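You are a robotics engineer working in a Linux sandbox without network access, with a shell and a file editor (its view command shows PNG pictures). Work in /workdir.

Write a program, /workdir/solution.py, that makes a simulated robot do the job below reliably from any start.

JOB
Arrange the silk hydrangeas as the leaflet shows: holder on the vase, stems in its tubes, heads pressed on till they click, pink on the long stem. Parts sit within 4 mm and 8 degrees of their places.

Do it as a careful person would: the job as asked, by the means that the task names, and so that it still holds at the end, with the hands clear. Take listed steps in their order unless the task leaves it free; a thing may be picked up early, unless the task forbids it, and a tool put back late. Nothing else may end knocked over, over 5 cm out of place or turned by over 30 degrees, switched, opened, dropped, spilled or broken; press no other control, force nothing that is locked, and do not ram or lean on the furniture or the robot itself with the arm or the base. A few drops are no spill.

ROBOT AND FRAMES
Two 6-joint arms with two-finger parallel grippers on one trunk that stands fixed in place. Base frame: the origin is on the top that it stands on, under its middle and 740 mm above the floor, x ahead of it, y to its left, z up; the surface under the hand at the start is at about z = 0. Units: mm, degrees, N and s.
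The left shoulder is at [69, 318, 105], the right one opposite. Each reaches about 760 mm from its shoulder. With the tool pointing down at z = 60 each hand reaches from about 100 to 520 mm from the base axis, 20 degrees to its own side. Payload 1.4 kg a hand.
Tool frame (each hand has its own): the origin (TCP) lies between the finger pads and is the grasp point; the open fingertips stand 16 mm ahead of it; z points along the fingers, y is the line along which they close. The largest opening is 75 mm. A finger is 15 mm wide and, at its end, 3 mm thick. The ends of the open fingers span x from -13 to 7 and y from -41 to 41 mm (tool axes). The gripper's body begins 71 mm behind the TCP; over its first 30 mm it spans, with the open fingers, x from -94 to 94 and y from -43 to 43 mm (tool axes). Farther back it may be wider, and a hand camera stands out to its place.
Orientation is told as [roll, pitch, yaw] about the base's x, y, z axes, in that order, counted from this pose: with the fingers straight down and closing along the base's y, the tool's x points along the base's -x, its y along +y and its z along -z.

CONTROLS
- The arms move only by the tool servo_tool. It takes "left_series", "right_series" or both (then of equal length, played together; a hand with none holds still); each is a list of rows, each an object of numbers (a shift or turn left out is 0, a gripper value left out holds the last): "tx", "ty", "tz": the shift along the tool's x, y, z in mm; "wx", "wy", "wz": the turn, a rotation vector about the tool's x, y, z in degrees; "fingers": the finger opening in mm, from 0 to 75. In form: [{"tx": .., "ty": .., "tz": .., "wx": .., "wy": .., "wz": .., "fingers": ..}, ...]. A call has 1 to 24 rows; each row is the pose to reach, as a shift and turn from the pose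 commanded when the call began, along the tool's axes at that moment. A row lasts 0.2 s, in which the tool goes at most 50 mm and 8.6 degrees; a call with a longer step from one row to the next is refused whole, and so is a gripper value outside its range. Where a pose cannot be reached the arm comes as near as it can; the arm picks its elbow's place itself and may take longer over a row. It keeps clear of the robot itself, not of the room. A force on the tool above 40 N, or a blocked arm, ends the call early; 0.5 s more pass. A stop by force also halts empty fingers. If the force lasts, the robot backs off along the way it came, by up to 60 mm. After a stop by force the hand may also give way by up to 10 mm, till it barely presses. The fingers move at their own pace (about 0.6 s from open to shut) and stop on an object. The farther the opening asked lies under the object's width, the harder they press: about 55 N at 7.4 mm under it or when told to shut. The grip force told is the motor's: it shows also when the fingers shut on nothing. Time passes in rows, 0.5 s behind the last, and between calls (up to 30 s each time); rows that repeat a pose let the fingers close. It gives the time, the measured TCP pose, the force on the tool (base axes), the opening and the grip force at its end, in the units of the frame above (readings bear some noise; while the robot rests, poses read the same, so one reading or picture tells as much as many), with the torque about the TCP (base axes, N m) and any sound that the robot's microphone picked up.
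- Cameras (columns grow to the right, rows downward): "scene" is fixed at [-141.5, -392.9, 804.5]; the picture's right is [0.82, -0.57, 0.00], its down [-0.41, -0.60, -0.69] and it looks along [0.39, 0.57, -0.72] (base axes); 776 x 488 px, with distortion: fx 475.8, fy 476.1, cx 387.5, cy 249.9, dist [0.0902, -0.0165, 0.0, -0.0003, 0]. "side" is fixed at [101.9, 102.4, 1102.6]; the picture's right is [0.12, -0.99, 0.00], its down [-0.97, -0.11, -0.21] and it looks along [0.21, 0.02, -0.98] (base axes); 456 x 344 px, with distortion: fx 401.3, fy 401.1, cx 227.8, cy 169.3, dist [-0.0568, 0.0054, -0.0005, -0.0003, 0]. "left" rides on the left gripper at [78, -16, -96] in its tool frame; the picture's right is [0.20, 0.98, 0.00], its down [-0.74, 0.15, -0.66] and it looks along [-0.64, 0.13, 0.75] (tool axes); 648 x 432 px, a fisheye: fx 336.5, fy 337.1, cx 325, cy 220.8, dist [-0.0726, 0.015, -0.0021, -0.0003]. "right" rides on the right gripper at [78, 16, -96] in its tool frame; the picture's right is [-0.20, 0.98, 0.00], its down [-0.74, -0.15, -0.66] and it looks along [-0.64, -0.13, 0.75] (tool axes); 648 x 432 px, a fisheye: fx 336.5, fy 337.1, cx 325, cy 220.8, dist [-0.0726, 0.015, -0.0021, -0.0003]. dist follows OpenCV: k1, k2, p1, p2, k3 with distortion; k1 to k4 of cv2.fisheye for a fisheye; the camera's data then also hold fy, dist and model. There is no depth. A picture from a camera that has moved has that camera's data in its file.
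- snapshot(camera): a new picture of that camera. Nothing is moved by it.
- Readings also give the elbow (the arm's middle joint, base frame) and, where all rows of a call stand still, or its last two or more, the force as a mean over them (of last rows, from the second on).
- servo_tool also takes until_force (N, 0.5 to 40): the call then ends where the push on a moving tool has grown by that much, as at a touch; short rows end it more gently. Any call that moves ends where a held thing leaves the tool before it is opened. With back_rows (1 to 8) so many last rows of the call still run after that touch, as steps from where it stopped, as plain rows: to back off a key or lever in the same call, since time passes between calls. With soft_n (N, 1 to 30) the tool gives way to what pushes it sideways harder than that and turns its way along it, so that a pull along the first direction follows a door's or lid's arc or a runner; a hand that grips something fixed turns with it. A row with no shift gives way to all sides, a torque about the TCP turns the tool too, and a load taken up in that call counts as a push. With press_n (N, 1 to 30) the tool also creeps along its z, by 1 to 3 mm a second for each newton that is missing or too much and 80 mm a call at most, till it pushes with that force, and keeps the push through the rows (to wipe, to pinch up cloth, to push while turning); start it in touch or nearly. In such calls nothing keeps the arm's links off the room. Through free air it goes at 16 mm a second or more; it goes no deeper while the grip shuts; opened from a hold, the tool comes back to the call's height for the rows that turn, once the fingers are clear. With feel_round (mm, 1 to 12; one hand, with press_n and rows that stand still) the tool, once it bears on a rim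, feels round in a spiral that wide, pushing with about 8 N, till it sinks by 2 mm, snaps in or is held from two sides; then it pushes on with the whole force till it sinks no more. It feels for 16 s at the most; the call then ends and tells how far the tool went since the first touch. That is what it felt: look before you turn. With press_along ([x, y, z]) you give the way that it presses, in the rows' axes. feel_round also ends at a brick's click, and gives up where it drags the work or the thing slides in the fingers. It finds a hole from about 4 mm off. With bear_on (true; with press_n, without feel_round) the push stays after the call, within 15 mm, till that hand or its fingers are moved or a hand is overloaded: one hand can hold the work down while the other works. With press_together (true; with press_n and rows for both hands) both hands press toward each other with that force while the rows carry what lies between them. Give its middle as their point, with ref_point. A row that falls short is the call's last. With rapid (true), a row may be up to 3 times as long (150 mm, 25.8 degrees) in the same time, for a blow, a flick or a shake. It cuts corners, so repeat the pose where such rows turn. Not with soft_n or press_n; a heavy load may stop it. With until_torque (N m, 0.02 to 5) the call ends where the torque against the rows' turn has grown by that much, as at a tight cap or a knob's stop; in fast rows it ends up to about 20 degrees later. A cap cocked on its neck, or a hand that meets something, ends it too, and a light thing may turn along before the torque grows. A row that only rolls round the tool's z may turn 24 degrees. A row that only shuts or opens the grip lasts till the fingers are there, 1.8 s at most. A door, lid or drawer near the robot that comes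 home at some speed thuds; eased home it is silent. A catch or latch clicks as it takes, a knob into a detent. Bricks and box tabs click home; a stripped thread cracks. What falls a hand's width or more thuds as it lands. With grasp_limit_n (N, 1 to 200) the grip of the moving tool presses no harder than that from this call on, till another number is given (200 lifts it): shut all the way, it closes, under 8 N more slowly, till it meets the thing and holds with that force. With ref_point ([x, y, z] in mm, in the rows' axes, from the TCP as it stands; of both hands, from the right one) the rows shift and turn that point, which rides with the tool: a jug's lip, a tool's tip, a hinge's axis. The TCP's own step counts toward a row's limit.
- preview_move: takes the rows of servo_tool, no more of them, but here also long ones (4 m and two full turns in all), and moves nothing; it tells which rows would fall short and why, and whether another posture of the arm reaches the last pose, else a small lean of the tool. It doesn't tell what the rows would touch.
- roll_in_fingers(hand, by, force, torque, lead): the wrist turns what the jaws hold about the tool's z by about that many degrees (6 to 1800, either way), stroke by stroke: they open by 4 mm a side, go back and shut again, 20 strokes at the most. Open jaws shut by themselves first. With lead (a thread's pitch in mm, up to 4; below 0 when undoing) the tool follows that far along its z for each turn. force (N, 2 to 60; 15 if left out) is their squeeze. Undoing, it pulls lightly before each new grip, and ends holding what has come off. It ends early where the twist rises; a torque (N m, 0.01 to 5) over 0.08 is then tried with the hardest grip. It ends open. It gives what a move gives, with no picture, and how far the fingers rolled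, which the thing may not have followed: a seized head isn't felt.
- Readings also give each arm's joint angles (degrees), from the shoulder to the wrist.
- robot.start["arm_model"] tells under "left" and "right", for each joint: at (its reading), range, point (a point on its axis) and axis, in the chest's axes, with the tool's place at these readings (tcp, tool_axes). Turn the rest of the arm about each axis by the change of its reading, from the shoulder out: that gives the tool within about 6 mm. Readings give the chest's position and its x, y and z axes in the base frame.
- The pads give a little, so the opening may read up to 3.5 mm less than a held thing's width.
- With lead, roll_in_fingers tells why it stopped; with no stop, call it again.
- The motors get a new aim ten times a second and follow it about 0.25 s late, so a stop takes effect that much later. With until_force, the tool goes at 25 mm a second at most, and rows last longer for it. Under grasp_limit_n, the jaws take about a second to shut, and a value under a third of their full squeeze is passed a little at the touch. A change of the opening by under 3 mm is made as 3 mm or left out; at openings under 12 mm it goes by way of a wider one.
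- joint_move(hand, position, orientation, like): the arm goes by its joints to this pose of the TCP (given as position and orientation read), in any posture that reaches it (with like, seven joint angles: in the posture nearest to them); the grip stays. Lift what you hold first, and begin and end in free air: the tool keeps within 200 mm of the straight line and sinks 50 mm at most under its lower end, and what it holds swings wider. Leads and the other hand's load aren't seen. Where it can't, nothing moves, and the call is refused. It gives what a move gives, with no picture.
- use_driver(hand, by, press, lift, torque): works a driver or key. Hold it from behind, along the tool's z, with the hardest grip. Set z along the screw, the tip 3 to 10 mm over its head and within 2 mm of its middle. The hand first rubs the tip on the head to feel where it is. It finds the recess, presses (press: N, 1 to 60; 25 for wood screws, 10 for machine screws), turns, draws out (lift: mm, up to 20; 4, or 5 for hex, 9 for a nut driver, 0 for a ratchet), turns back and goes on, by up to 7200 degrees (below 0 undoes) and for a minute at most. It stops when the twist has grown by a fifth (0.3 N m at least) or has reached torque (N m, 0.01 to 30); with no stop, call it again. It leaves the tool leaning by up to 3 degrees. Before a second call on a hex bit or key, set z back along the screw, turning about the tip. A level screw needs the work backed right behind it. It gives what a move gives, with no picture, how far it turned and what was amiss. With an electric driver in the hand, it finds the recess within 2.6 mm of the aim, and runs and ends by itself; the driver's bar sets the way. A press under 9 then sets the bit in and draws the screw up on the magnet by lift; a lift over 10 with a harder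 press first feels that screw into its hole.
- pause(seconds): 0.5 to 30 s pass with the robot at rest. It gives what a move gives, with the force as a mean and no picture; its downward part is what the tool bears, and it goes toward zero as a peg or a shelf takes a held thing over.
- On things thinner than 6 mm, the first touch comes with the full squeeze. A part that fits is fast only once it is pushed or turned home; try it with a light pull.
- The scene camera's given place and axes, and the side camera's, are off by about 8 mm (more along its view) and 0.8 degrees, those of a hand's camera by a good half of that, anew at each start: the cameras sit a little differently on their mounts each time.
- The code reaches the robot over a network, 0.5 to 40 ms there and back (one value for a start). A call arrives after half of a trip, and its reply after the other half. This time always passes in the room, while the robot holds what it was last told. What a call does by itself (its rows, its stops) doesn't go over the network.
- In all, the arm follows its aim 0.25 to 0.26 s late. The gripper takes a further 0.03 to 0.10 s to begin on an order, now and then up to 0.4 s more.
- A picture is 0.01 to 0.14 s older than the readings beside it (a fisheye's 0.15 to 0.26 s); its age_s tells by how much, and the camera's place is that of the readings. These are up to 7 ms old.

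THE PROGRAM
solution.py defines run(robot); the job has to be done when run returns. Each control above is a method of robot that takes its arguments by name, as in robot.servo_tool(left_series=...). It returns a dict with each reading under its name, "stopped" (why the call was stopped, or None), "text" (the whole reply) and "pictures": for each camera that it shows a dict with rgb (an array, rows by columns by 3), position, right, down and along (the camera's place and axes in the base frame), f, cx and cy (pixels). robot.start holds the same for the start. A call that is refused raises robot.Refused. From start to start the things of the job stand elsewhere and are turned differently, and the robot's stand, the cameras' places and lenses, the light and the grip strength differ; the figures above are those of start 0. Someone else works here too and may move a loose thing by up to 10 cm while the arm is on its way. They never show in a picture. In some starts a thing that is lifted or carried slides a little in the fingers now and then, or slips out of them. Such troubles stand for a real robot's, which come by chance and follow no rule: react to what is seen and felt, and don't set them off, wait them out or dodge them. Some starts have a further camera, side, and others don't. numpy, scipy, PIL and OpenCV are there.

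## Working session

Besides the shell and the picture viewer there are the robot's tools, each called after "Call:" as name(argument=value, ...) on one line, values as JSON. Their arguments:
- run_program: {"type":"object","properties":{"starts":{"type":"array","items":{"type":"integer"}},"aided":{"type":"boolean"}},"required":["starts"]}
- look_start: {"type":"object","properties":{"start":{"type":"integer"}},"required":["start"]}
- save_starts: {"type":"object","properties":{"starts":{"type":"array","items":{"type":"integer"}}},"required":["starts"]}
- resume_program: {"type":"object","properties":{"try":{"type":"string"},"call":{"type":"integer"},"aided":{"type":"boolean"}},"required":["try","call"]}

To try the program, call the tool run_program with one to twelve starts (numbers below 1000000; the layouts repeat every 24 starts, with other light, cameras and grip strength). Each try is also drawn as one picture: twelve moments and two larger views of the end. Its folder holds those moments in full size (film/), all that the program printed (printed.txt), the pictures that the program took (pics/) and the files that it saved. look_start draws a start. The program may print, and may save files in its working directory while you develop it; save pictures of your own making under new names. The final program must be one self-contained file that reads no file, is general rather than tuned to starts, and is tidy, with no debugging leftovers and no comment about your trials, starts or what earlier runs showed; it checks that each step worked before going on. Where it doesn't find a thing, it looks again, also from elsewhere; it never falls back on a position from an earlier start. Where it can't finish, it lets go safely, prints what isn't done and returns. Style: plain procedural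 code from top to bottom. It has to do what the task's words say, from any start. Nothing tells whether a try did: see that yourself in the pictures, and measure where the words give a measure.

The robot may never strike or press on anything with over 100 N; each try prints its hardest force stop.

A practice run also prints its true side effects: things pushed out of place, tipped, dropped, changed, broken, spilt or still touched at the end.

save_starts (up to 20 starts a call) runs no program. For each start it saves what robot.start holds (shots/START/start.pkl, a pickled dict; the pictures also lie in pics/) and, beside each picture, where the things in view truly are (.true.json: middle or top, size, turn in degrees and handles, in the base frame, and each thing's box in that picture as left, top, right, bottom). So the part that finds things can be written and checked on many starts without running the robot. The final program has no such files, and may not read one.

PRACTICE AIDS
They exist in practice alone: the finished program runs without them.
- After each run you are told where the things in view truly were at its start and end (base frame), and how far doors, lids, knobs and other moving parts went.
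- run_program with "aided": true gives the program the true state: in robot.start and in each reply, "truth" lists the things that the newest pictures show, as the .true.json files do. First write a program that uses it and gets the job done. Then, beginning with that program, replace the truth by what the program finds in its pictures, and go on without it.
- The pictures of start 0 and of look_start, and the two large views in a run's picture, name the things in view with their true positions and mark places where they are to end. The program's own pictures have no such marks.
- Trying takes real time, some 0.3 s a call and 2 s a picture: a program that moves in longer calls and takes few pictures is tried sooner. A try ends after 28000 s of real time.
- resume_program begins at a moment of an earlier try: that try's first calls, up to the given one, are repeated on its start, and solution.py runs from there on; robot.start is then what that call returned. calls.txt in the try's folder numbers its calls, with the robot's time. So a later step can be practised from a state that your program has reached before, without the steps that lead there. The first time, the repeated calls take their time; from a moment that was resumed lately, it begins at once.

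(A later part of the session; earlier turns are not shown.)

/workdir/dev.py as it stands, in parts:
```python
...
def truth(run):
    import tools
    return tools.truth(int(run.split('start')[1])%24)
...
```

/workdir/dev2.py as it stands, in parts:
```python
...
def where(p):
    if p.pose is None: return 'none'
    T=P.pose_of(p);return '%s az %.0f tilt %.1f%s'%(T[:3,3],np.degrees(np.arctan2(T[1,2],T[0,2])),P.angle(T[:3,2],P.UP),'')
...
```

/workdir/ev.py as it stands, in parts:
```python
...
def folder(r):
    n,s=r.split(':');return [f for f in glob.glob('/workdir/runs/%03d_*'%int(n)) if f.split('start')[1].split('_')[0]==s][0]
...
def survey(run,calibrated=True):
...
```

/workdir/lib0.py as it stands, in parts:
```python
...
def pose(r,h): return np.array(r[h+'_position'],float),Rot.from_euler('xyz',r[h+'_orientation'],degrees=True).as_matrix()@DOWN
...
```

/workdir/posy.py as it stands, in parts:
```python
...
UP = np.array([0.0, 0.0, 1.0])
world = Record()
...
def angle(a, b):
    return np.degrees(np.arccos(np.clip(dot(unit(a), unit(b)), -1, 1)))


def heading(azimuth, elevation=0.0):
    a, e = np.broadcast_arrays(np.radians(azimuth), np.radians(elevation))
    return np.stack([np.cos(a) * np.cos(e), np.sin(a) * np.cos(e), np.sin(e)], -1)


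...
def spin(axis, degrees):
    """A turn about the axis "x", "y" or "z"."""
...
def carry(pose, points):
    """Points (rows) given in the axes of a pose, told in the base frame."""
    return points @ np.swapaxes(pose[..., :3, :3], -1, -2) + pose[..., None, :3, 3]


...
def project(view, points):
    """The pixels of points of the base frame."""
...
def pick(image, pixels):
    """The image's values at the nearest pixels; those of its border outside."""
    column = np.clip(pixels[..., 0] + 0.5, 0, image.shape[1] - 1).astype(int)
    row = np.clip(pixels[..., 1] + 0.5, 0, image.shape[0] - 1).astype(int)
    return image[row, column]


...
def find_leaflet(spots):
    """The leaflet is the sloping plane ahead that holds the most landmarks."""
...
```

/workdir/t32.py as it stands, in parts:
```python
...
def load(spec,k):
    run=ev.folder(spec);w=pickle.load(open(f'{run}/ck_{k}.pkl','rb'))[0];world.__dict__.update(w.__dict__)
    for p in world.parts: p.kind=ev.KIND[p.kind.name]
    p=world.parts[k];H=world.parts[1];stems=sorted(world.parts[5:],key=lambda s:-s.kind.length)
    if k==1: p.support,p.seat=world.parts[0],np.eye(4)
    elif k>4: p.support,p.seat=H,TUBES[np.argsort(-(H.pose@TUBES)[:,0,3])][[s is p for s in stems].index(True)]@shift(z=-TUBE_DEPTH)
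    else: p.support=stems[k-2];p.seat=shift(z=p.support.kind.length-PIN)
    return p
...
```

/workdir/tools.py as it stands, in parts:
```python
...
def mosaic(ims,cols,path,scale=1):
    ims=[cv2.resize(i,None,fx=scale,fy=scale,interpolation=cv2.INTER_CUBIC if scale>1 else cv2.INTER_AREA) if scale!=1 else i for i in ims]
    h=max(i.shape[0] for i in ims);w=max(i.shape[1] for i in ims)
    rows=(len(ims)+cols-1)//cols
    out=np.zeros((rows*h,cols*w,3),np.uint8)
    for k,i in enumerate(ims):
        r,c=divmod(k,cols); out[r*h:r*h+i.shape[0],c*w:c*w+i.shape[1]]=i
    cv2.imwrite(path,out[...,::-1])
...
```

```bash
cd /workdir; cat t35.py; cat ev.py; cat t34.py; cat t13.py; cat tr.sh; ls runs | tail -30
```

```text
"collect views of stems in tubes with the true turn"
import ev,posy as P,numpy as np,sys,os,pickle,cv2
wrap=lambda a,m=360:(a+m/2)%m-m/2
out=[]
for spec in sys.argv[1:]:
    run=ev.folder(spec);L=ev.log(run);E=ev.events(run);ev.world(run)
    for e in E:
        if e['name']!='measure' or max(e['parts'])<5 or not e['truth']: continue
        H=[t for t in e['truth'] if t['name']=='stem holder'];p=max(e['parts']);T=e['views'][-1]['poses']
        if not H: continue
        H=H[0];R,tube=min(((np.linalg.inv(T[1]@tube)@T[p],tube) for tube in P.TUBES),key=lambda R:np.hypot(*R[0][:2,3]))
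        if abs(np.degrees(np.arctan2(R[1,0],R[0,0])))>25: continue
        d=P.carry(T[p],np.array([[20,0,50.]]))[0]-T[1][:3,3]
        S=[t for t in e['truth'] if 'flower' in t['name'] and t['centre'][2]>125 and P.angle(d*[1,1,0],(np.array(t['centre'])-H['centre'])*[1,1,0])<30]
        if len(S)!=1: continue
        true=wrap(S[0]['yaw']-H['yaw']-90,120)
        tubeaz=np.degrees(np.arctan2(*(T[1]@tube)[1::-1,0]));turns=np.arange(-30,30,.1);X=T[p]@P.spin('z',turns)
        fix=turns[np.argmin(abs(wrap(np.degrees(np.arctan2(X[:,1,0],X[:,0,0]))-tubeaz-true)))]
        parts,V=ev.setup(run,e);stem=P.world.parts[p];pics=P.evidence(stem,V);views=[]
        for pic,v in zip(pics,V):
            pic.camera=np.linalg.inv(stem.pose@P.spin('z',fix))@pic.camera
            c=P.project(pic,np.array([20,0,45.]));h=int(70*pic.focal[0]/np.linalg.norm(pic.camera[:3,3]-[20,0,45]))+5;x0,y0=np.clip(c-h,0,[640,425]).astype(int)
            views.append(P.Record(camera=pic.camera,lens=pic.lens,focal=pic.focal,centre=pic.centre-[x0,y0],depths=pic.depths[y0:y0+2*h,x0:x0+2*h,:1].copy(),rgb=v.rgb[y0:y0+2*h,x0:x0+2*h].copy()))
        out.append(P.Record(spec=spec,call=e['call'],kind=stem.kind.name,fix=fix,views=views,held=stem.arm is not None,head=min(e['parts'])>1))
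pickle.dump(out,open('tmp/leaves.pkl','wb'));print(len(out),np.mean([o.fix for o in out]),np.std([o.fix for o in out]))
"views of logged events:  ev.py RUN CALL[,CALL] [half] "
import os;os.environ['OMP_NUM_THREADS']='1'
import sys,pickle,glob,numpy as np,cv2,dev,tools,posy as P
KIND={k.name:k for k in (P.VASE,P.HOLDER,P.LONG_STEM,P.SHORT_STEM,P.PINK_HEAD,P.WHITE_HEAD)}
def folder(r):
    n,s=r.split(':');return [f for f in glob.glob('/workdir/runs/%03d_*'%int(n)) if f.split('start')[1].split('_')[0]==s][0]
def events(run): return pickle.load(open(run+'/events.pkl','rb'))
def log(run): return pickle.load(open(run+'/log.pkl','rb'))
def world(run):
    ck=sorted(glob.glob(run+'/ck_*.pkl'),key=os.path.getmtime)
    if not ck: ck=[open(run+'/from.txt').read()]
    w=pickle.load(open(ck[-1],'rb'))[0];P.world.__dict__.update(w.__dict__)
    for p in P.world.parts: p.kind=KIND[p.kind.name]
_files={}
def image(run,number,arm):
    if run not in _files:
        L=log(run);first=int(open(run+'/first.txt').read()) if os.path.exists(run+'/first.txt') else 0
        calls=[first+i+1 for i,e in enumerate(L) if e[0]=='snapshot']
        F=sorted((f for f in glob.glob(run+'/pics/*.png') if not f.split('/')[-1].startswith('000')),key=lambda f:int(f.split('/')[-1].split('_')[0]))
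        _files[run]=dict(zip(calls,F[-len(calls):] if first else F))
    return tools.rd(_files[run][number]) if number in _files[run] else np.zeros((432,648,3),np.uint8)
def view(run,v):
    arm=P.world.arms[v['arm']=='right'];V=P.Record(**v);V.arm=arm;V.rgb=image(run,v['number'],v['arm']);P.develop(V);V.camera=v['camera'];V.states=v['states'];return V
def setup(run,e):
    "the world's parts as after the event; returns parts and views"
    V=[view(run,v) for v in e['views']]
    for p,k,T in zip(P.world.parts,e['kinds'],V[-1].poses): p.kind,p.pose,p.arm=KIND[k],T,None
    for i,p in enumerate(P.world.parts):
        if e.get('held') and e['held'][i]: p.arm=P.world.arms[e['held'][i]=='right'];p.pose=np.linalg.inv(V[-1].states[p.arm.name].tool)@p.pose
    return [P.world.parts[i] for i in e['parts']],V
def find(run,call,name=None): return [e for e in events(run) if e['call']==call and name in (None,e['name'])][-1]
def survey(run,calibrated=True):
    "the first 34 views of a run, with the arms calibrated (cached)"
    L=log(run)
    if L[0][0]=='start': L=L[1:]
    R=P.Record(start=next(e[2] for e in L if 'left_position' in e[2]));P.set_up(R);V=[]
    F=sorted((f for f in glob.glob(run+'/pics/*.png') if not f.split('/')[-1].startswith('000')),key=lambda f:int(f.split('/')[-1].split('_')[0]))
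    for i,(n,k,r,sent) in enumerate(L):
        if n=='snapshot':
            r['pictures'][k['camera']]['rgb']=tools.rd(F[len(V)]);R.snapshot=lambda camera:r
            V.append(P.snapshot(P.world.arms[k['camera']=='right']));V[-1].number=i+1;V[-1].arm.sample=V[-1]
            if len(V)==34: break
        elif 'left_position' in r: P.take_readings(r)
    if not os.path.exists(run+'/cal2.pkl'):
        spots=P.calibrate(V);pickle.dump(([a.calibration for a in P.world.arms],spots),open(run+'/cal2.pkl','wb'))
    c,spots=pickle.load(open(run+'/cal2.pkl','rb'))
    for a,k in zip(P.world.arms,c): a.calibration=k
    for v in V: P.develop(v)
    return V,spots
if __name__=='__main__':
    half=float(sys.argv[1]);balls='b' in sys.argv[2];ims=[];cols=int(sys.argv[2][-1])
    for spec in sys.argv[3:]:
        r,calls=spec.split('@');run=folder(r);world(run)
        for c in calls.split(','):
            parts,V=setup(run,find(run,int(c)))
            for v in V[-3:]:
                T=P.pose_of(parts[0],v);X=T[:3,3] if len(parts)>1 else P.carry(T,parts[0].kind.core[None,:3])[0]
                im=dev.overlay(v,parts,X,half,360,balls=balls,edges='n' not in sys.argv[2]);cv2.putText(im,'%s v%d%s %.0f'%(r,v.number,v.arm.name[0],np.linalg.norm(v.camera[:3,3]-X)),(4,14),0,.5,(255,255,255),1);ims.append(im)
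    tools.mosaic(ims,cols,'tmp/a.png')
"true and estimated turn of the stems in their tubes over time"
import ev,posy as P,numpy as np,sys,os
wrap=lambda a,m=360:(a+m/2)%m-m/2
for spec in sys.argv[1:]:
    run=ev.folder(spec);L=ev.log(run);E=ev.events(run);first=int(open(run+'/first.txt').read()) if os.path.exists(run+'/first.txt') else 0
    H=None;series={};true={}
    for i,(n,k,r,s) in enumerate(L):
        for t in r.get('truth') or []:
            if t['name']=='stem holder' and t['centre'][2]>90 and t['tilt']<3: H=t
        for t in r.get('truth') or []:
            if 'flower' in t['name'] and H and 125<t['centre'][2]<200 and np.hypot(*(np.array(t['centre'])-H['centre'])[:2])<75:
                d=np.array(t['centre'])-H['centre'];k3=int(round(np.degrees(np.arctan2(d[1],d[0]))/120))%3
                v=(int(wrap(t['yaw']-H['yaw']-90,120)),int(t['tilt']),int(t['centre'][2]));true[(first+i+1,k3)]=v
                S=series.setdefault(k3,[])
                if not S or S[-1][1][0]!=v[0] or abs(S[-1][1][2]-v[2])>3: S.append((first+i+1,v))
    est={}
    for e in E:
        if e['name']!='measure': continue
        T=e['views'][-1]['poses']
        for p in e['parts']:
            if p>=5:
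                rel=[np.linalg.inv(T[1]@tube)@T[p] for tube in P.TUBES];R=min(rel,key=lambda R:np.hypot(*R[:2,3]))
                d=P.carry(T[p],np.array([[20,0,50.]]))[0]-T[1][:3,3];k3=int(round(np.degrees(np.arctan2(d[1],d[0]))/120))%3
                if (e['call'],k3) in true: est.setdefault(k3,[]).append('%d:%+.0f'%(e['call'],np.degrees(np.arctan2(R[1,0],R[0,0]))-true[(e['call'],k3)][0]))
    print(spec,'checkpoints',[(l.split()[1],l.split()[-1]) for l in open(run+'/trace.txt') if ' checkpoint ' in l])
    for k in sorted(series): print('  ',k,' '.join('%d:%+d/%d/%d'%(c,*v) for c,v in series[k]));print('      err',' '.join(est.get(k,[])))
"offline planning on the truth-like layouts of the surveys"
import os;os.environ['OMP_NUM_THREADS']='1';os.environ['OPENBLAS_NUM_THREADS']='1'
import dev,tools,sys,pickle,time
from posy import *
def layout(s):
    R=type('R',(),{})();R.start=tools.start(s);set_up(R);T=tools.truth(s);P={}
    world.table=np.full(MAP.shape[:2],200.);world.table[(abs(MAP[...,1]-60)>560)]=0
    for t in T:
        c=np.array(t['centre']);n=t['name']
        if n=='leaflet': world.leaflet=Record(pose=frame(c-[15,0,0],heading(t['yaw']-90,31),heading(t['yaw'])),half_width=228,top=272)
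        if 'board' in n and t['size'][2]>30:
            world.sockets=np.array([(*(c+spin('z',t['yaw']+90)[:3,:3]@[x,y,0])[:2],z,11) for x,y in ((-50,-48),(-50,72),(70,-12)) for z in (14,25)])
        k={'posy vase':VASE,'stem holder':HOLDER,'long flower stem':LONG_STEM,'short flower stem':SHORT_STEM,'hydrangea head':WHITE_HEAD}.get(n)
        if k is None: continue
        if 'flower' in n:
            up=-1 if 65<t['tilt']<100 else 1
            pose=shift(*c)@spin('z',t['yaw'])@spin('y',t['tilt'])@spin('z',90-90*up)@shift(-19.5,0,-k.length/2)
        else: pose=shift(*c)@spin('z',t['yaw'])@spin('y',t['tilt'])@shift(z={'v':40,'h':-17.5,'w':-35.5}[k.name[0]])
        b=carry_balls(pose,k.balls);low=(b[:,2]-b[:,3]).min()
        if 'flower' in n and not -1<low<9: pose[2,3]-=low
        p=Record(kind=k,pose=pose,arm=None,support=None);world.parts.append(p);P.setdefault(k.name,[]).append(p)
    return P
for s in map(int,sys.argv[1:]):
    P=layout(s);out=[];t0=time.time()
    if len(world.parts)<8: print(s,'missing');continue
    def do(p,sup,seat):
        p.support,p.seat=sup,seat;plan=choose(p,p.pose,*seats(p,20000));tag=''
        if plan is None:
            try: st=stopover(p);p.pose=st.goal;plan=choose(p,p.pose,*seats(p,20000));tag='*'
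            except Setback: pass
        if plan is None: out.append('FAIL');p.pose=sup.pose@seat;return
        if 'stem' in p.kind.name and plan is not None and abs(to_step(inv(sup.pose@seat)@plan.goal)[5])>6:
            tag+='T%.0f'%to_step(inv(sup.pose@seat)@plan.goal)[5];p.pose=plan.goal;plan=choose(p,p.pose,*seats(p,20000));tag+='>%.0f'%to_step(inv(sup.pose@seat)@plan.goal)[5]
        out.append('%s%s %.1f/%3d'%(tag,plan.arm.name[0],plan.cost,np.degrees(np.arctan2(plan.grip[0,2],-plan.grip[2,2]))));p.pose=plan.goal
        if 'stem' in p.kind.name: p.pose=sup.pose@seat@shift(z=15)@spin('y',4)@shift(z=-15)
        if 'head' in p.kind.name:
            q=joints_for(plan.arm,stations(plan.grip,plan.goal,32.5));lead=lead_for(q[0],plan.grip[:3,3],-plan.goal[:3,2]);out[-1]+=' f%.0f,%.0f t%.0f'%(leeway(plan.arm,q).min(),leeway(plan.arm,q[0]+18*lead),angle(plan.goal[:3,2],sup.pose[:3,2]))
    H=P['holder'][0];do(H,P['vase'][0],np.eye(4))
    order=np.argsort(-(H.pose@TUBES)[:,0,3]);st=P['long stem']+P['short stem']
    for p,k in zip(st,order): do(p,H,TUBES[k]@shift(z=-TUBE_DEPTH))
    for h,p in zip(P['white head'],st): do(h,p,shift(z=p.kind.length-PIN))
    print(s,P['vase'][0].pose[:2,3],' | '.join(out),'%.0fs'%(time.time()-t0),flush=True)
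#!/bin/bash
# tr.sh RUN:START FROMCALL TOCALL
d=$(python -c "
import glob;n,s='$1'.split(':');print([f for f in glob.glob('/workdir/runs/%03d_*'%int(n)) if f.split('start')[1].split('_')[0]==s][0])")
awk -v a=${2:-0} -v b=${3:-99999} '$2>=a && $2<=b' $d/trace.txt | cut -c7- | sed -E 's/ +/ /g; s/\[ /[/g; s/ \]/]/g; s/(short|long) stem/stem/g; s/ head / /g' | grep -v -E "(line_up|put_in|install|take|sight) SETBACK" | cut -c1-${4:-230}
011_start0
011_start1
011_start2
012_start0
012_start1
012_start2
012_start4
013_start0
013_start1
013_start2
013_start7
014_start0
015_start1
016_start1
017_start0
018_start0
019_start0
020_start1
021_start1
022_start13
022_start15
022_start18
022_start3
022_start4
022_start5
022_start8
022_start9
023_start0
023_start1
024_start1
```

```bash
cd /workdir; cat > t36.py <<'E'
import posy as P,numpy as np,pickle,cv2,tools
R=pickle.load(open('tmp/leaves.pkl','rb'))
V=[v for r in R if not r.head for v in r.views]
print(len(R),len(V))
xs=np.arange(-8,56,.5);ys=np.arange(-46,46,.5);zs=np.arange(34,62,1.)
G=np.stack(np.meshgrid(xs,ys,zs,indexing='ij'),-1)
tot=np.zeros(G.shape[:3]);n=np.zeros(G.shape[:3])
for v in V[::2]:
    if v.depths.size==0: continue
    px=P.project(v,G);d=P.pick(v.depths[...,0],px).astype(np.float32)
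    ok=np.isfinite(d)&(px[...,0]>0)&(px[...,1]>0)&(px[...,0]<v.depths.shape[1]-1)&(px[...,1]<v.depths.shape[0]-1)
    tot+=ok*(d>0);n+=ok
M=tot/(n+3)
top=M.max(2);zz=zs[M.argmax(2)]
im=[cv2.applyColorMap(np.uint8(255*top),cv2.COLORMAP_JET)[...,::-1],cv2.applyColorMap(np.uint8(np.clip((zz-36)*12,0,255))*(top>.6),cv2.COLORMAP_JET)[...,::-1]]
im=[cv2.resize(np.ascontiguousarray(i),None,fx=3,fy=3,interpolation=cv2.INTER_NEAREST) for i in im]
cr=[cv2.resize(v.rgb,(276,276)) for v in V[::len(V)//8][:8]]
a=np.vstack([np.hstack(im),np.hstack(cr[:4]),np.hstack(cr[4:])]);cv2.imwrite('tmp/a.png',a[...,::-1])
pickle.dump((xs,ys,zs,M),open('tmp/carve.pkl','wb'))
for r in (15,20,25,30,35,40,44,48):
    az=np.arange(-80,81,1.);p=r*P.heading(az);i=np.clip(((p[:,0]-xs[0])/.5).round().astype(int),0,len(xs)-1);j=np.clip(((p[:,1]-ys[0])/.5).round().astype(int),0,len(ys)-1)
    t=top[i,j]>.72;e=np.flatnonzero(np.diff(t.astype(int)));print(r,az[e],zz[i,j][t][::6])
E
python t36.py
```

```text
163 284
15 [-66.  58.] [45. 45. 45. 45. 46. 45. 45. 45. 46. 46. 46. 45. 45. 46. 46. 46. 45. 45.
 45. 45. 45.]
20 [-69.  62.] [45. 45. 46. 46. 46. 46. 46. 46. 46. 47. 47. 47. 47. 46. 46. 46. 46. 46.
 46. 46. 46. 46.]
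25 [-69.  60.] [47. 47. 47. 47. 47. 47. 47. 47. 47. 48. 47. 48. 47. 48. 47. 47. 47. 47.
 47. 47. 47. 47.]
30 [-63.  -7.  -3.  52.] [47. 48. 48. 48. 48. 48. 48. 49. 48. 49. 48. 48. 48. 48. 48. 48. 47. 48.
 48.]
35 [-57. -12.   6.  49.] [49. 49. 48. 48. 49. 49. 50. 50. 50. 49. 48. 49. 49. 49. 49.]
40 [-47. -46. -45. -22.  16.  40.] [49. 49. 50. 50. 49. 49. 50. 49.]
44 [-42. -26.  21.  38.] [50. 51. 51. 51. 51. 50.]
48 [-37. -33. -32. -31.  27.  35.] [51. 51. 51.]
```

View /workdir/tmp/a.png

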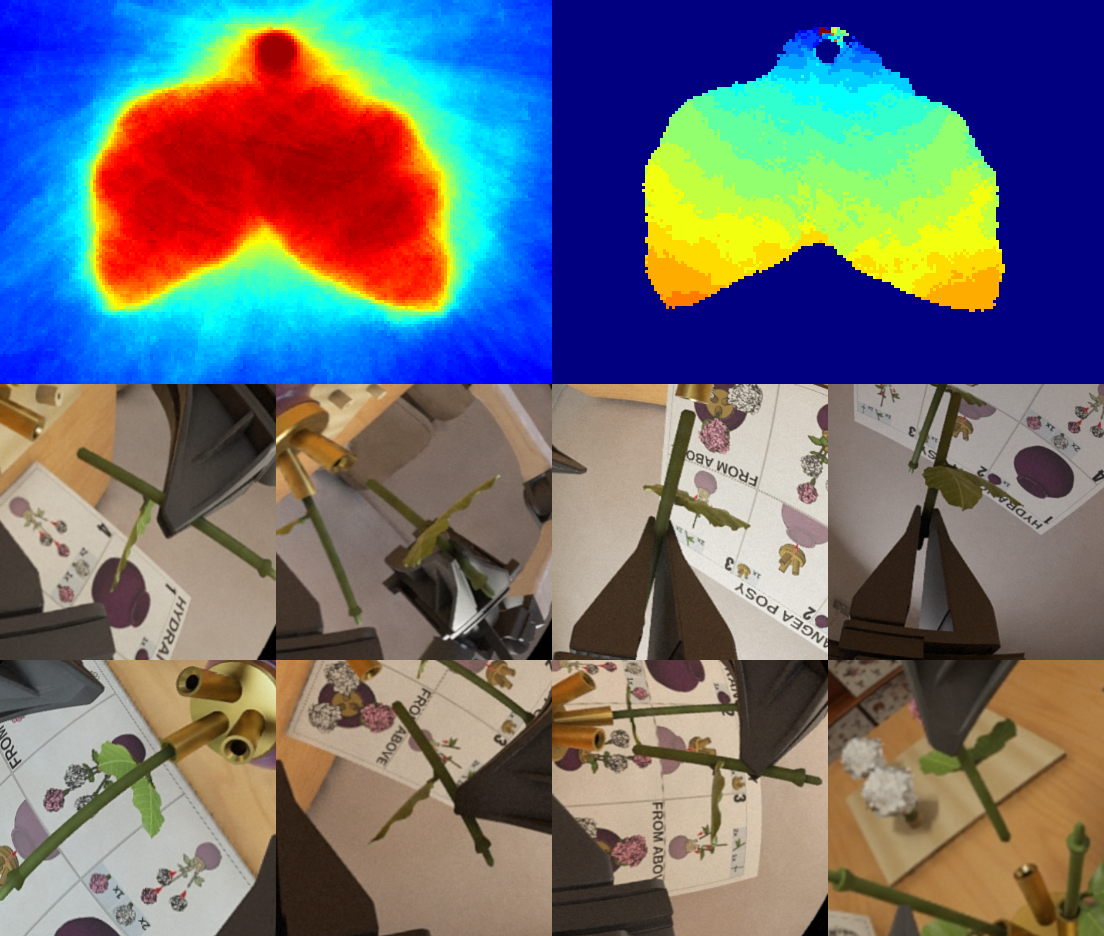

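```bash
cd /workdir; cat > t37.py <<'E'
import posy as P,numpy as np,pickle,cv2,tools
from posy import *
R=pickle.load(open('tmp/leaves.pkl','rb'))
for r in R: r.views=[v for v in r.views if v.depths.size]
turns=np.arange(-20,20.1,.5)
def rim(sides=(-34.5,30.5),grow=0):
    half=[(16.5,11.3),(21,13.3),(26.5,13.8),(32.5,12.6),(36,10.6),(39.5,8.4),(43.5,6.2),(47.5,3),(50,0.5)]
    pts=[out*heading(side)+k*(a+grow)*heading(side+90)+(42.4+.18*out)*UP for side in sides for out,a in half for k in (-1,1) if not (k*side<0 and out<30)]
    return np.array(pts)
def est(r,pts,tol,temp,mode):
    X=carry(spin('z',turns),pts);tot=0
    for v in r.views:
        scale=norm(X-v.camera[:3,3],axis=-1)/v.focal[0];d=pick(v.depths[...,0],project(v,X))*scale
        s=1/(1+(d/(tol+scale))**2)
        if mode==1: s=np.where(d>0,np.maximum(s,.3),s)
        base=np.nan_to_num(np.nanmean(s,0)) if mode!=2 else .5
        s=np.where(np.isfinite(s),s,base)
        tot=tot+(s/(0.4+scale)**2).sum(1)
    w=np.exp((tot-tot.max())/temp);t=np.average(turns,weights=w);return t,np.sqrt(np.average((turns-t)**2,weights=w))
import warnings;warnings.simplefilter('ignore')
print('old',np.mean([r.fix for r in R]),np.std([r.fix for r in R]))
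for mode in (0,1,2):
  for tol in (.3,.8,1.5):
    for temp in (.5,1.5):
        e=np.array([est(r,rim(),tol,temp,mode) for r in R]);held=np.array([r.held for r in R]);head=np.array([r.head for r in R])
        print(mode,tol,temp,'mean %.2f sd %.2f max %.1f | held %.2f %.2f free %.2f %.2f head %.2f %.2f'%(e[:,0].mean(),e[:,0].std(),abs(e[:,0]).max(),e[held,0].mean(),e[held,0].std(),e[~held&~head,0].mean(),e[~held&~head,0].std(),e[head,0].mean(),e[head,0].std()))
E
python t37.py
```

```text
old 2.493251533742793 2.2914385556942904
0 0.3 0.5 mean -0.69 sd 2.17 max 13.1 | held -1.03 1.79 free -0.57 2.80 head -0.33 2.06
0 0.3 1.5 mean -0.57 sd 1.85 max 8.9 | held -0.89 1.56 free -0.54 1.98 head -0.18 2.01
0 0.8 0.5 mean -0.66 sd 2.11 max 14.1 | held -0.98 1.63 free -0.70 2.89 head -0.24 1.94
0 0.8 1.5 mean -0.57 sd 1.82 max 10.7 | held -0.86 1.46 free -0.66 2.15 head -0.16 1.90
0 1.5 0.5 mean -0.59 sd 2.09 max 14.9 | held -0.90 1.52 free -0.69 3.00 head -0.13 1.89
0 1.5 1.5 mean -0.53 sd 1.81 max 11.7 | held -0.77 1.38 free -0.69 2.34 head -0.13 1.81
1 0.3 0.5 mean -0.69 sd 2.18 max 12.3 | held -1.07 1.78 free -0.52 2.75 head -0.33 2.14
1 0.3 1.5 mean -0.55 sd 1.87 max 9.9 | held -0.90 1.53 free -0.44 2.14 head -0.17 1.99
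1 0.8 0.5 mean -0.73 sd 2.17 max 14.0 | held -1.05 1.71 free -0.74 2.93 head -0.31 2.01
1 0.8 1.5 mean -0.58 sd 1.87 max 11.0 | held -0.88 1.53 free -0.64 2.21 head -0.18 1.95
1 1.5 0.5 mean -0.62 sd 2.13 max 14.7 | held -0.90 1.56 free -0.82 3.05 head -0.15 1.93
1 1.5 1.5 mean -0.53 sd 1.85 max 11.9 | held -0.75 1.41 free -0.73 2.39 head -0.13 1.85
2 0.3 0.5 mean -0.68 sd 2.49 max 14.5 | held -0.98 1.81 free -0.95 3.33 head -0.14 2.49
2 0.3 1.5 mean -0.64 sd 2.12 max 12.8 | held -0.87 1.60 free -0.98 2.77 head -0.13 2.12
2 0.8 0.5 mean -0.72 sd 2.33 max 14.3 | held -0.97 1.62 free -1.00 3.37 head -0.22 2.15
2 0.8 1.5 mean -0.65 sd 2.01 max 12.0 | held -0.87 1.54 free -0.99 2.63 head -0.13 1.95
2 1.5 0.5 mean -0.65 sd 2.23 max 13.8 | held -0.88 1.54 free -0.94 3.37 head -0.18 1.93
2 1.5 1.5 mean -0.59 sd 1.88 max 10.5 | held -0.79 1.50 free -0.88 2.42 head -0.14 1.83
```

```bash
cd /workdir; cat >> t37.py <<'E'
print()
e=np.array([est(r,rim(),1.0,2,0) for r in R])
for k in np.argsort(-abs(e[:,0]+.5))[:16]:
    r=R[k];print(r.spec,r.call,r.kind,'held' if r.held else '','head' if r.head else '','err %.1f sd %.1f old %.1f'%(*e[k],-r.fix),[(int(np.degrees(np.arctan2(*v.camera[1::-1,3]))),int(angle(v.camera[:3,3]-[20,0,45],UP)),int(norm(v.camera[:3,3]-[20,0,45]))) for v in r.views])
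for lo,hi in((0,1),(1,1.5),(1.5,2),(2,3),(3,20)):
    m=(e[:,1]>=lo)&(e[:,1]<hi);print(lo,hi,m.sum(),e[m,0].mean(),e[m,0].std())
import collections
g=collections.defaultdict(list)
for r,x in zip(R,e):
    if x[1]<2: g[r.spec].append(x[0])
for k in g: print(k,len(g[k]),'%.1f %.1f'%(np.mean(g[k]),np.std(g[k])))
E
sed -i 's/^for mode in (0,1,2)/for mode in ()/' t37.py; python t37.py
```

```text
old 2.493251533742793 2.2914385556942904

22:13 774 short stem   err -9.4 sd 9.0 old -7.2 [(-117, 95, 165), (-46, 72, 207)]
22:9 897 short stem  head err 6.3 sd 2.0 old 2.4 [(-75, 63, 190), (-124, 49, 192)]
22:13 1046 short stem  head err 5.5 sd 1.8 old 0.4 [(-69, 49, 171), (-143, 70, 209)]
22:15 521 short stem held  err 3.6 sd 6.5 old -3.1 [(-28, 85, 144), (-64, 87, 194), (104, 86, 135)]
22:8 1152 short stem  head err 3.6 sd 8.3 old -5.3 [(36, 49, 202), (148, 87, 209)]
22:15 713 short stem  head err -4.3 sd 2.3 old -5.9 [(-94, 62, 227), (-154, 85, 210), (-42, 33, 182)]
22:15 670 long stem  head err -4.3 sd 4.6 old -5.0 [(137, 51, 205), (-129, 63, 220)]
22:15 434 short stem held  err -4.2 sd 2.3 old -2.3 [(-86, 88, 142), (-17, 72, 172), (-138, 89, 144)]
22:13 518 short stem held  err -4.1 sd 0.8 old -4.7 [(-19, 51, 110), (-53, 76, 156), (158, 21, 154)]
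22:13 414 short stem held  err -3.6 sd 1.0 old -2.9 [(-35, 71, 118), (-110, 73, 201), (160, 22, 153)]
22:8 830 short stem   err 2.0 sd 10.8 old -5.1 [(1, 68, 159), (110, 93, 211)]
22:3 441 short stem   err 2.0 sd 2.8 old -6.9 [(124, 99, 161), (-175, 90, 169)]
22:15 807 short stem  head err -2.9 sd 2.3 old -4.0 [(-59, 54, 209), (37, 55, 280), (68, 42, 172)]
22:8 269 long stem   err 1.9 sd 3.4 old -3.1 [(-173, 92, 194), (99, 89, 177)]
22:9 671 long stem  head err -2.7 sd 1.9 old -4.5 [(170, 65, 255), (-125, 68, 236), (152, 47, 175)]
22:15 769 short stem  head err 1.7 sd 10.3 old 3.0 [(-54, 56, 197), (-171, 73, 208)]
0 1 4 -2.220566331738913 1.1493989754940412
1 1.5 34 -0.6831637378811868 1.1866738683472307
1.5 2 36 -0.5825267880628997 1.5378123810408377
2 3 50 -0.5410292141647429 1.6938258609558765
3 20 39 -0.1345610341466223 2.204447365071041
22:3 5 -0.2 1.5
22:4 4 -1.7 0.6
22:5 3 -0.4 0.6
22:8 10 -0.5 0.8
22:9 10 -0.8 1.1
22:13 33 -0.7 1.7
22:15 9 -0.8 1.1
```

```bash
cd /workdir; python t34.py 22:8 22:9 22:13 22:15 | cut -c1-420
```

```text
22:8 checkpoints [('110', '1'), ('190', '5'), ('269', '6'), ('633', '7'), ('815', '5'), ('823', '6'), ('934', '7'), ('940', '2'), ('1064', '3'), ('1152', '4')]
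   0 225:+1/18/197 234:+1/18/192 235:+1/18/185 247:+1/19/181 248:+2/19/177 250:+2/20/171 252:+2/19/166 253:+1/19/164 255:+2/18/159 256:+3/20/151 610:+4/20/151 611:+3/20/151 613:+4/20/151 693:+5/21/150 697:+4/21/150 698:+5/20/151 700:+4/20/151 702:+5/20/151 703:+4/20/151 756:+5/20/151 757:+4/20/151 852:+5/20/151 853:+4/20/151 855:+5/20/151 900:+4/20/151 901:+5/20/151 916:+4/20/151 1045:+5/19/152 1051:+4/22/150 1136:+5
      err 233:-3 240:-4 269:-3 823:-2 986:-4 995:-3 1013:-3 1023:-3 1044:-2 1064:-1
   1 576:+5/16/190 584:+5/16/179 585:+3/17/172 586:+2/17/173 587:+2/17/166 588:+2/18/176 589:+2/17/166 594:+2/17/174 595:+2/16/164 596:+2/17/175 597:+3/17/166 598:+3/18/172 604:+3/17/166 605:+3/18/172 606:+4/17/165 607:+3/18/172 608:+4/17/165 610:+4/17/160 611:+3/17/157 613:+2/18/152 615:+2/17/147 616:+1/16/143 619:+0/16/148 620:+1/16/145 621:-2/20/133 693:-1/20/134 697:-2/20/134 702:-1/20/133 703:-2/20/133 852:-2/19
      err 583:+0 593:-3 603:-2 633:-1 830:-5 868:-1 880:-3 891:-0 934:-2 1106:-1 1116:-2 1132:-0 1152:-5
   2 666:+31/15/194 674:+31/15/183 675:+30/15/176 677:+29/15/176 691:+30/16/173 692:+30/16/168 693:+31/16/168 697:+30/15/168 698:+32/16/160 701:+33/16/155 704:+32/16/155 706:+32/16/151 709:-42/20/135 757:-41/20/145 758:-42/20/150 759:-42/20/157 760:-41/21/163 762:-41/20/170 763:-41/20/175 764:-41/21/181 766:+2/18/188 772:+2/17/183 773:+2/17/176 774:+2/17/169 783:+3/17/169 784:+4/17/169 792:+4/16/161 794:+4/16/156 796
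      err 673:-124 684:-123 739:-1 771:-1 782:-7 815:-7 940:-6 1186:-2 1197:-3 1226:-1 1248:-2
22:9 checkpoints [('135', '1'), ('200', '7'), ('354', '5'), ('434', '6'), ('607', '7'), ('614', '5'), ('620', '6'), ('626', '2'), ('707', '3'), ('810', '4')]
   0 246:-18/17/194 248:-19/17/194 252:-19/19/185 253:-19/18/192 254:-18/18/186 258:-18/18/181 260:-18/19/175 261:-18/19/171 264:+37/20/152 297:+35/21/152 300:+34/20/169 302:+32/20/177 303:+32/19/183 304:+31/19/189 305:+31/20/193 306:+30/20/198 308:+0/17/187 314:+2/18/187 329:+2/18/182 331:+3/18/178 332:+2/18/177 334:+3/19/169 336:+4/19/163 337:+5/18/159 342:+4/20/151 503:+5/20/151 545:+4/21/151 546:+5/20/151 547:+4/
      err 250:+122 275:-7 313:-2 323:-2 354:-4 614:-4 664:-5 671:-5 688:-4 707:-2
   1 387:-1/17/187 395:+0/15/174 396:+2/17/169 397:+3/18/168 408:+2/18/168 409:+3/18/168 413:+3/17/163 415:+4/17/155 418:+6/17/149 420:+6/17/145 421:+7/17/143 423:+4/20/133 497:+5/20/133 499:+4/20/133 503:+5/20/133 545:+4/20/134 546:+5/20/134 547:+4/20/133 588:+5/20/133 794:+4/22/132 797:+3/22/132 798:+4/20/133
      err 394:-5 405:-8 434:+1 620:+0 748:-3 756:-1 766:+1 776:-1 789:-0 810:-1
   2 467:+48/16/190 476:+47/17/183 477:+47/17/176 478:+46/18/170 480:+45/18/167 489:+47/17/170 494:+47/17/166 497:+46/18/160 500:+46/18/156 502:+47/17/151 503:+46/17/146 504:+47/17/148 506:+47/17/142 511:+39/20/135 545:+38/20/135 547:+38/20/145 548:+38/20/151 549:+38/20/158 550:+37/20/163 551:+38/20/169 552:+38/20/174 554:+38/20/184 556:+3/19/188 563:+3/19/183 564:+3/18/173 567:+3/18/169 568:+2/18/168 569:+3/18/168 5
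      err 475:-4 487:-8 524:-5 562:-4 574:-1 607:-4 626:-0 848:-1 857:-2 878:-2 897:+3
22:13 checkpoints [('119', '1'), ('191', '6'), ('275', '5'), ('574', '7'), ('657', '6'), ('678', '5'), ('850', '7'), ('856', '2'), ('970', '3'), ('1046', '4')]
   0 229:+9/17/196 230:+8/18/187 235:+7/17/187 241:+7/17/179 242:+6/17/179 244:+6/18/173 245:+5/17/170 246:+4/17/164 247:+5/18/164 249:+5/20/151 351:+4/21/151 352:+5/20/151 355:+4/20/151 387:+8/20/156 388:+4/20/151 391:+5/20/151 440:+4/20/151 472:+5/20/151 540:+4/20/151 545:+5/20/151 548:+4/20/151 549:+5/20/151 550:+4/20/151 637:+5/20/151 708:+4/20/151 710:+5/20/151 751:+4/20/151 792:+3/20/151 794:+2/20/151 795:+3/20
      err 234:-4 275:-3 678:-3 896:-1 909:-2 919:-2 929:-1 950:-1 970:-2
   1 607:-1/16/181 614:+2/15/172 615:+0/16/174 616:+2/16/168 618:+3/15/167 633:+2/15/160 635:+2/15/155 637:+1/15/150 639:+0/15/145 644:+1/20/133 708:+3/20/133 792:+5/20/134 794:+4/20/133 795:+5/20/133 825:+4/20/133 833:+5/20/133 957:+4/20/133 1110:+6/20/134 1111:+7/20/133 1112:+8/21/133 1115:+7/21/133
      err 613:-2 625:-1 657:-1 856:+0 1080:-3 1090:-1 1107:-3 1128:-3
   2 309:+3/17/178 311:+4/17/178 328:+4/17/183 331:+5/17/183 344:+5/18/169 351:+5/17/161 352:+4/17/167 353:+5/17/159 354:+4/16/157 355:+4/15/164 364:+4/15/169 366:+5/15/170 371:+5/17/164 381:+6/16/165 387:+5/15/162 388:+6/17/156 389:+7/17/155 390:+5/17/157 392:+6/17/154 393:+6/16/162 395:+5/15/165 396:+6/15/168 407:+6/17/182 428:+5/18/172 436:+5/17/162 439:+6/16/162 460:+7/17/163 461:+6/17/161 463:+7/17/162 468:+6/17
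      err 317:-3 334:-1 350:-2 359:-2 370:-3 380:-4 414:-3 435:-5 445:-4 456:-4 467:-4 476:-4 485:-1 509:-2 518:-5 528:-4 574:-5 685:-11 724:+0 734:+6 745:+0 774:-7 809:-1 815:-2 850:-2 1003:-3 1011:-4 1025:-3 1046:+1
22:15 checkpoints [('107', '1'), ('183', '5'), ('338', '6'), ('466', '7'), ('551', '5'), ('557', '6'), ('563', '7'), ('569', '2'), ('670', '3'), ('769', '4')]
   0 217:-35/16/194 223:-37/17/194 224:-38/18/188 229:-39/18/188 233:-38/18/189 236:-38/19/182 238:-39/19/181 240:-39/19/175 241:-39/20/171 243:-38/19/168 245:-38/19/162 249:-39/19/164 250:-33/20/152 282:-32/20/152 283:-32/19/160 284:-31/19/162 285:-31/18/169 286:-32/18/173 287:-32/18/179 288:-32/18/184 289:-32/18/190 290:-32/18/196 293:-3/20/195 300:-2/20/189 301:+0/19/186 317:+0/19/180 319:+0/19/174 321:+0/19/167 3
      err 222:+1 232:+0 262:+1 299:-3 310:-4 338:-2 557:+1 609:-2 620:-2 628:-4 649:-1 670:-5
   1 503:+9/16/190 508:+10/16/189 512:+9/16/174 513:+8/18/168 524:+7/17/169 528:+8/18/166 529:+7/17/161 531:+8/18/159 532:+7/18/156 534:+6/18/152 536:+8/18/146 537:+7/18/143 539:+5/20/133 734:+4/20/134 737:+6/20/134 738:+5/20/134 842:+7/19/134 843:+10/20/134 844:+9/20/133
      err 510:-3 521:-3 551:-1 569:-11 807:-4 818:-4 841:-3 861:-4
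   2 415:+4/17/188 417:+3/17/189 423:+3/17/180 424:+2/18/176 425:+1/18/164 427:+0/18/164 435:+2/18/170 441:+2/18/163 443:+2/19/159 444:+2/19/155 445:+3/19/153 446:+1/19/152 448:+1/20/145 454:+3/20/133 652:+4/20/133 734:+3/21/133 735:+2/21/133 737:+3/21/133 738:+2/21/133 739:+1/20/133
      err 422:+2 434:-2 466:-5 563:-1 704:-4 713:-6 731:-5 752:-4 769:+3
```

```bash
cd /workdir; cat > t38.py <<'E'
import ev,posy as P,numpy as np,sys,cv2,tools,pickle
from posy import *
ims=[]
for spec in sys.argv[1:]:
    run=ev.folder(spec);V,spots=ev.survey(run);find_leaflet(spots);L=world.leaflet
    print(spec,L.pose[:3,3],L.pose[:3,2],L.half_width,[ (t['centre'],t['size'],t['yaw']) for t in tools.truth(int(spec.split(':')[1])) if t['name']=='leaflet'])
    G=np.stack(np.meshgrid(np.arange(-260,260.),np.arange(190,-190,-1.),[0.]),-1)[:,:,0];X=carry(L.pose,G.reshape(-1,3)).reshape(G.shape)
    S=[]
    for v in V:
        px=project(v,X);im=pick(v.rgb,px).astype(np.float32);im[~pick(v.clear,px)]=np.nan;S.append(im)
    im=np.nan_to_num(np.nanmedian(S,0)).astype(np.uint8).copy()
    for s in(-1,1): im[::4,int(260+s*L.half_width)]=(255,0,0)
    ims.append(im)
tools.mosaic(ims,2,'tmp/a.png')
E
python t38.py 22:18 22:3 22:8 22:13 2>&1 | grep -v -i warn
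```

```text
22:18 [ 532.72 -102.72  143.3 ] [-0.86  0.1   0.51] 227.90441037493486 [([547.0, -76.0, 133.0], [420.0, 193.0, 265.0], -93.0)]
22:3 [565.33 193.12 127.7 ] [-0.86 -0.05  0.51] 223.63866855833353 [([582.0, 192.0, 133.0], [420.0, 193.0, 265.0], -88.0)]
22:8 [562.2  184.56 125.02] [-0.86 -0.05  0.52] 228.89609584716882 [([591.0, 190.0, 133.0], [420.0, 193.0, 265.0], -87.0)]
22:13 [597.99 -88.73 141.07] [-0.85  0.03  0.52] 229.15484256514725 [([612.0, -103.0, 133.0], [420.0, 193.0, 265.0], -92.0)]
```

View /workdir/tmp/a.png

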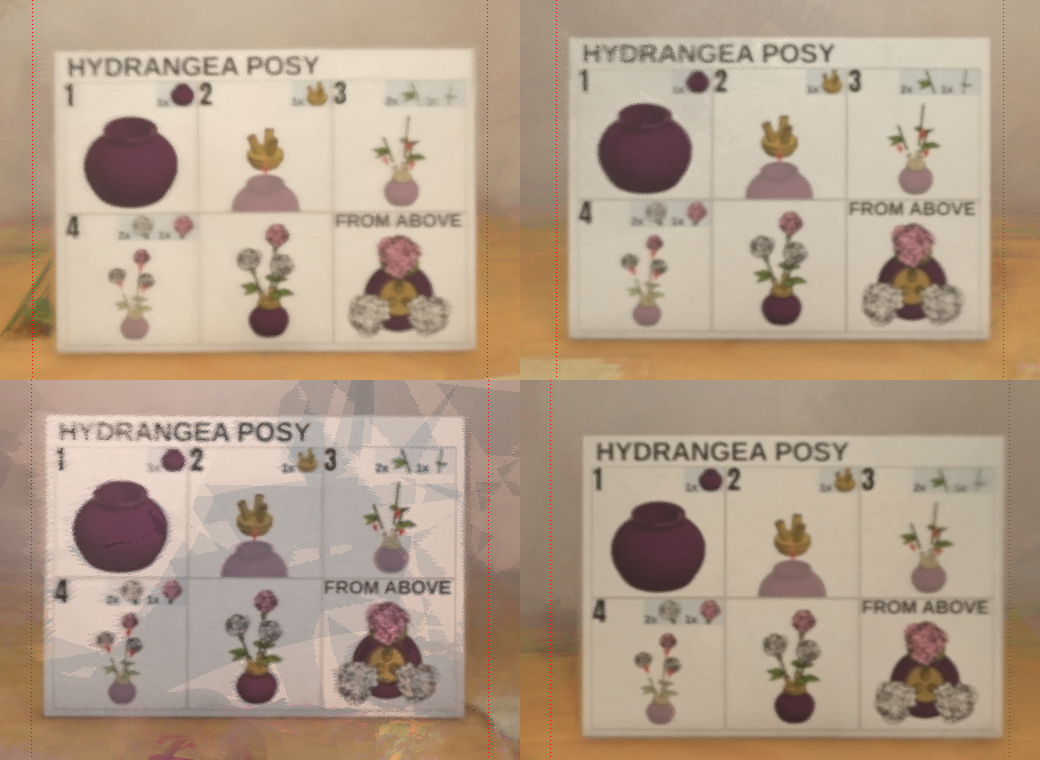

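```bash
cd /workdir; for s in 3 4 5; do echo == $s; ./tr.sh 22:$s 0 9999 150 | grep -E "install|choose|SETBACK|stopover|lay_down|NO WAY|!!" | tail -32; done
```

```text
== 3
 305 choose <stem 6> None [0.] 0.50 -> plan(left cost 1.1 grip [57.8 0.1 33.1 -49.1 -104.6 31.8]) 
 315 choose <stem 6> None [0.] 0.50 -> plan(left cost 1.1 grip [57.2 -0.1 32.7 -47.2 -105.7 30.5]) 
 357 choose <stem 6> -> plan(right cost 1.6 grip [63.6 -0. 13.2 -31.8 -93.6 27.9]) (2s)
 381 choose <stem 6> None 2.00 -> plan(right cost 0.7 grip [66.9 2.3 9.1 -26. -94.2 24.9]) 
 389 choose <stem 6> None [0.] 0.50 -> plan(right cost 0.7 grip [67.2 0.9 12.4 -31.4 -93.3 28.6]) 
 396 find_way left [29.6 -57.3 165.9 21.2 48.4 -37.3] NO WAY (2s)
 401 choose <stem 6> None [0.] 0.50 -> plan(right cost 0.7 grip [68.4 0.1 12. -31.1 -93.5 28.2]) 
 411 choose <stem 6> None [0.] 0.50 -> plan(right cost 0.7 grip [67.9 0.1 11.2 -29.2 -93.7 26.9]) 
 445 choose <stem 6> -> plan(right cost 1.5 grip [61.5 0. 11.9 -36.3 -91.9 32.1]) 
 471 choose <stem 6> None 2.00 -> plan(right cost 0.7 grip [63. 0.3 7.2 -34.1 -89. 31.9]) 
 480 choose <stem 6> None [0.] 0.50 -> plan(right cost 0.7 grip [61.4 -0.6 11.6 -34.8 -92. 31.]) 
 489 choose <stem 6> None [0.] 0.50 -> plan(right cost 0.7 grip [62.6 -1. 11.9 -35.5 -90.2 31.7]) 
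 519 install <stem 7> <holder 1> .
 526 choose <stem 7> -> plan(right cost 3.8 grip [25.1 -0. 60.9 156.1 -62.4 -32.7]) (7s)
 528 !! None | 
 545 choose <stem 7> -> plan(right cost 4.0 grip [31.4 -0. 73.4 162.1 -49.7 -34.5]) (7s)
 547 !! None | 
 566 choose <stem 7> -> plan(right cost 3.9 grip [27.5 0. 65.7 157.5 -58.2 -34.6]) (7s)
 570 !! None | 
 589 choose <stem 7> -> plan(right cost 3.7 grip [24.8 -0. 68.3 162.7 -52.1 -30.5]) (5s)
 594 !! None | 
 594 creep SETBACK the right arm was stopped: out of reach
 617 choose <stem 7> -> plan(right cost 4.1 grip [22.1 -0. 67.4 158.5 -59.2 -31.7]) (6s)
 619 !! None | 
 635 choose <stem 7> -> plan(right cost 3.8 grip [25.3 0. 68. 162. -52.4 -31.8]) (7s)
 637 !! None | 
 655 choose <stem 7> -> plan(right cost 3.9 grip [24.5 -0. 64.9 159.5 -56.4 -32.8]) (6s)
 657 !! None | 
 676 choose <stem 7> -> plan(right cost 4.0 grip [20.9 -0. 65.7 154.1 -69.2 -28.8]) (6s)
 679 !! None | 
 696 choose <stem 7> -> plan(right cost 3.9 grip [25.2 0. 63.1 158.5 -57.5 -33.4]) (5s)
 699 !! None | 
== 4
 431 choose <stem 7> -> plan(right cost 2.1 grip [57.2 0. 45.7 -65. -109.5 34.9]) (3s)
 447 !! None | 
 447 creep SETBACK the right arm was stopped: out of reach
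 470 choose <stem 7> -> plan(right cost 2.0 grip [56. 0. 44.8 -65.4 -110.4 34.3]) (3s)
 482 !! None | 
 482 creep SETBACK the right arm was stopped: out of reach
 511 choose <stem 7> -> plan(right cost 2.1 grip [53.7 0. 44.4 -60.3 -112.8 31.5]) (4s)
 526 !! None | 
 526 creep SETBACK the right arm was stopped: out of reach
 542 find_way right [70.1 14.6 97.3 62.6 34.1 -31.7] NO WAY (2s)
 542 find_way right [73.7 29.2 88.9 77.6 46.5 -28.3] NO WAY 
 542 find_way right [56.9 -22.3 125.5 39.3 41.1 74.] NO WAY (3s)
 542 find_way right [81.7 23.8 102.5 71.3 64.8 7.3] NO WAY 
 554 choose <stem 7> -> plan(right cost 2.1 grip [66.2 0. 45.4 -64.1 -107.9 35.7]) (4s)
 567 !! None | 
 567 creep SETBACK the right arm was stopped: out of reach
 584 find_way right [49.9 -23.9 135.5 15.3 4.2 21.2] NO WAY (2s)
 584 find_way right [75.1 -16.1 123.1 38.6 39.5 -4.4] NO WAY (2s)
 584 find_way right [59.3 -17.3 125.6 26.7 21.6 37.6] NO WAY (2s)
 584 find_way right [82.3 -4.5 124. 41.6 47. -0.7] NO WAY (2s)
 596 choose <stem 7> -> plan(right cost 2.1 grip [58.1 0. 42.5 -69.1 -108.4 36.5]) (3s)
 609 !! None | 
 609 creep SETBACK the right arm was stopped: out of reach
 638 choose <stem 7> -> plan(right cost 2.1 grip [57.7 0. 40.7 -59.4 -110.9 32.5]) (4s)
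 650 !! None | 
 650 creep SETBACK the right arm was stopped: out of reach
 679 choose <stem 7> -> plan(right cost 2.1 grip [58.6 0. 47.9 -68.5 -109.2 35.8]) (3s)
 690 !! None | 
 690 creep SETBACK the right arm was stopped: out of reach
 715 choose <stem 7> -> plan(right cost 2.1 grip [62.6 0. 49.3 -63.3 -110.9 33.6]) (4s)
 728 !! None | the left upper arm leant on something, up to 4 N
 728 creep SETBACK the right arm was stopped: out of reach
== 5
 446 choose <stem 5> None [0.] 0.50 -> plan(left cost 0.7 grip [63.3 0.7 13.6 -34.3 -93.6 30.4]) 
 480 choose <stem 5> -> plan(right cost 1.6 grip [61.8 0. 10.4 9.8 -95.5 -8.8]) (2s)
 505 choose <stem 5> None 2.00 -> plan(right cost 0.8 grip [63.7 1.9 6.9 11.6 -93. -9.7]) 
 512 choose <stem 5> None [0.] 0.50 -> plan(right cost 0.7 grip [63.8 1.2 10.5 8.7 -94.3 -7.]) 
 518 choose <stem 5> None [0.] 0.50 -> plan(right cost 0.7 grip [63.3 1.3 10. 11.2 -94.5 -9.4]) 
 545 install <stem 6> <holder 1> .
 552 choose <stem 6> -> plan(right cost 1.9 grip [54.8 -0. 43.5 -75.2 -105.8 39.3]) (3s)
 581 choose <stem 6> None 2.00 -> plan(right cost 0.7 grip [57.1 3.3 43.4 -69.3 -108.6 39.4]) 
 588 choose <stem 6> None [0.] 0.50 -> plan(right cost 0.7 grip [58.1 3.2 42.1 -73.4 -105.3 42.4]) 
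 595 find_way left [-15.1 22.5 103.5 28.7 65.2 -7.9] NO WAY (3s)
 599 choose <stem 6> None [0.] 0.50 -> plan(right cost 0.7 grip [57.3 2.7 41.9 -75.1 -104.5 42.8]) 
 630 install <stem 7> <holder 1> .
 638 choose <stem 7> -> plan(right cost 9.6 grip [62.4 -0. 13.5 -32. -94.4 27.7]) (4s)
 644 !! None | 
 644 creep SETBACK the right arm was stopped: out of reach
 674 choose <stem 7> -> plan(right cost 9.9 grip [58.1 -0. 22.3 -46.1 -99. 34.3]) (4s)
 677 !! None | 
 694 choose <stem 7> -> plan(right cost 10.1 grip [54.6 -0. 23.4 -42.5 -100.9 31.2]) (4s)
 697 !! None | 
 711 choose <stem 7> -> plan(right cost 9.8 grip [61.2 0. 12.2 -31.9 -93.7 27.9]) (4s)
 718 !! None | 
 718 creep SETBACK the right arm was stopped: out of reach
 743 choose <stem 7> -> plan(right cost 9.6 grip [61.2 -0. 17. -35.1 -96.7 28.8]) (4s)
 746 !! None | 
 765 choose <stem 7> -> plan(right cost 9.7 grip [57.7 0. 18.9 -39.8 -97.5 31.5]) (4s)
 767 !! None | 
 784 choose <stem 7> -> plan(right cost 10.1 grip [56.5 -0. 26.7 -44.2 -100.5 32.4]) (5s)
 786 !! None | 
 802 choose <stem 7> -> plan(right cost 10.0 grip [72.9 0. 24.1 -42.8 -97.2 33.5]) (4s)
 805 !! None | 
 823 choose <stem 7> -> plan(right cost 9.8 grip [57.5 -0. 16.1 -33.2 -96. 27.8]) (3s)
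 826 !! None | 
```

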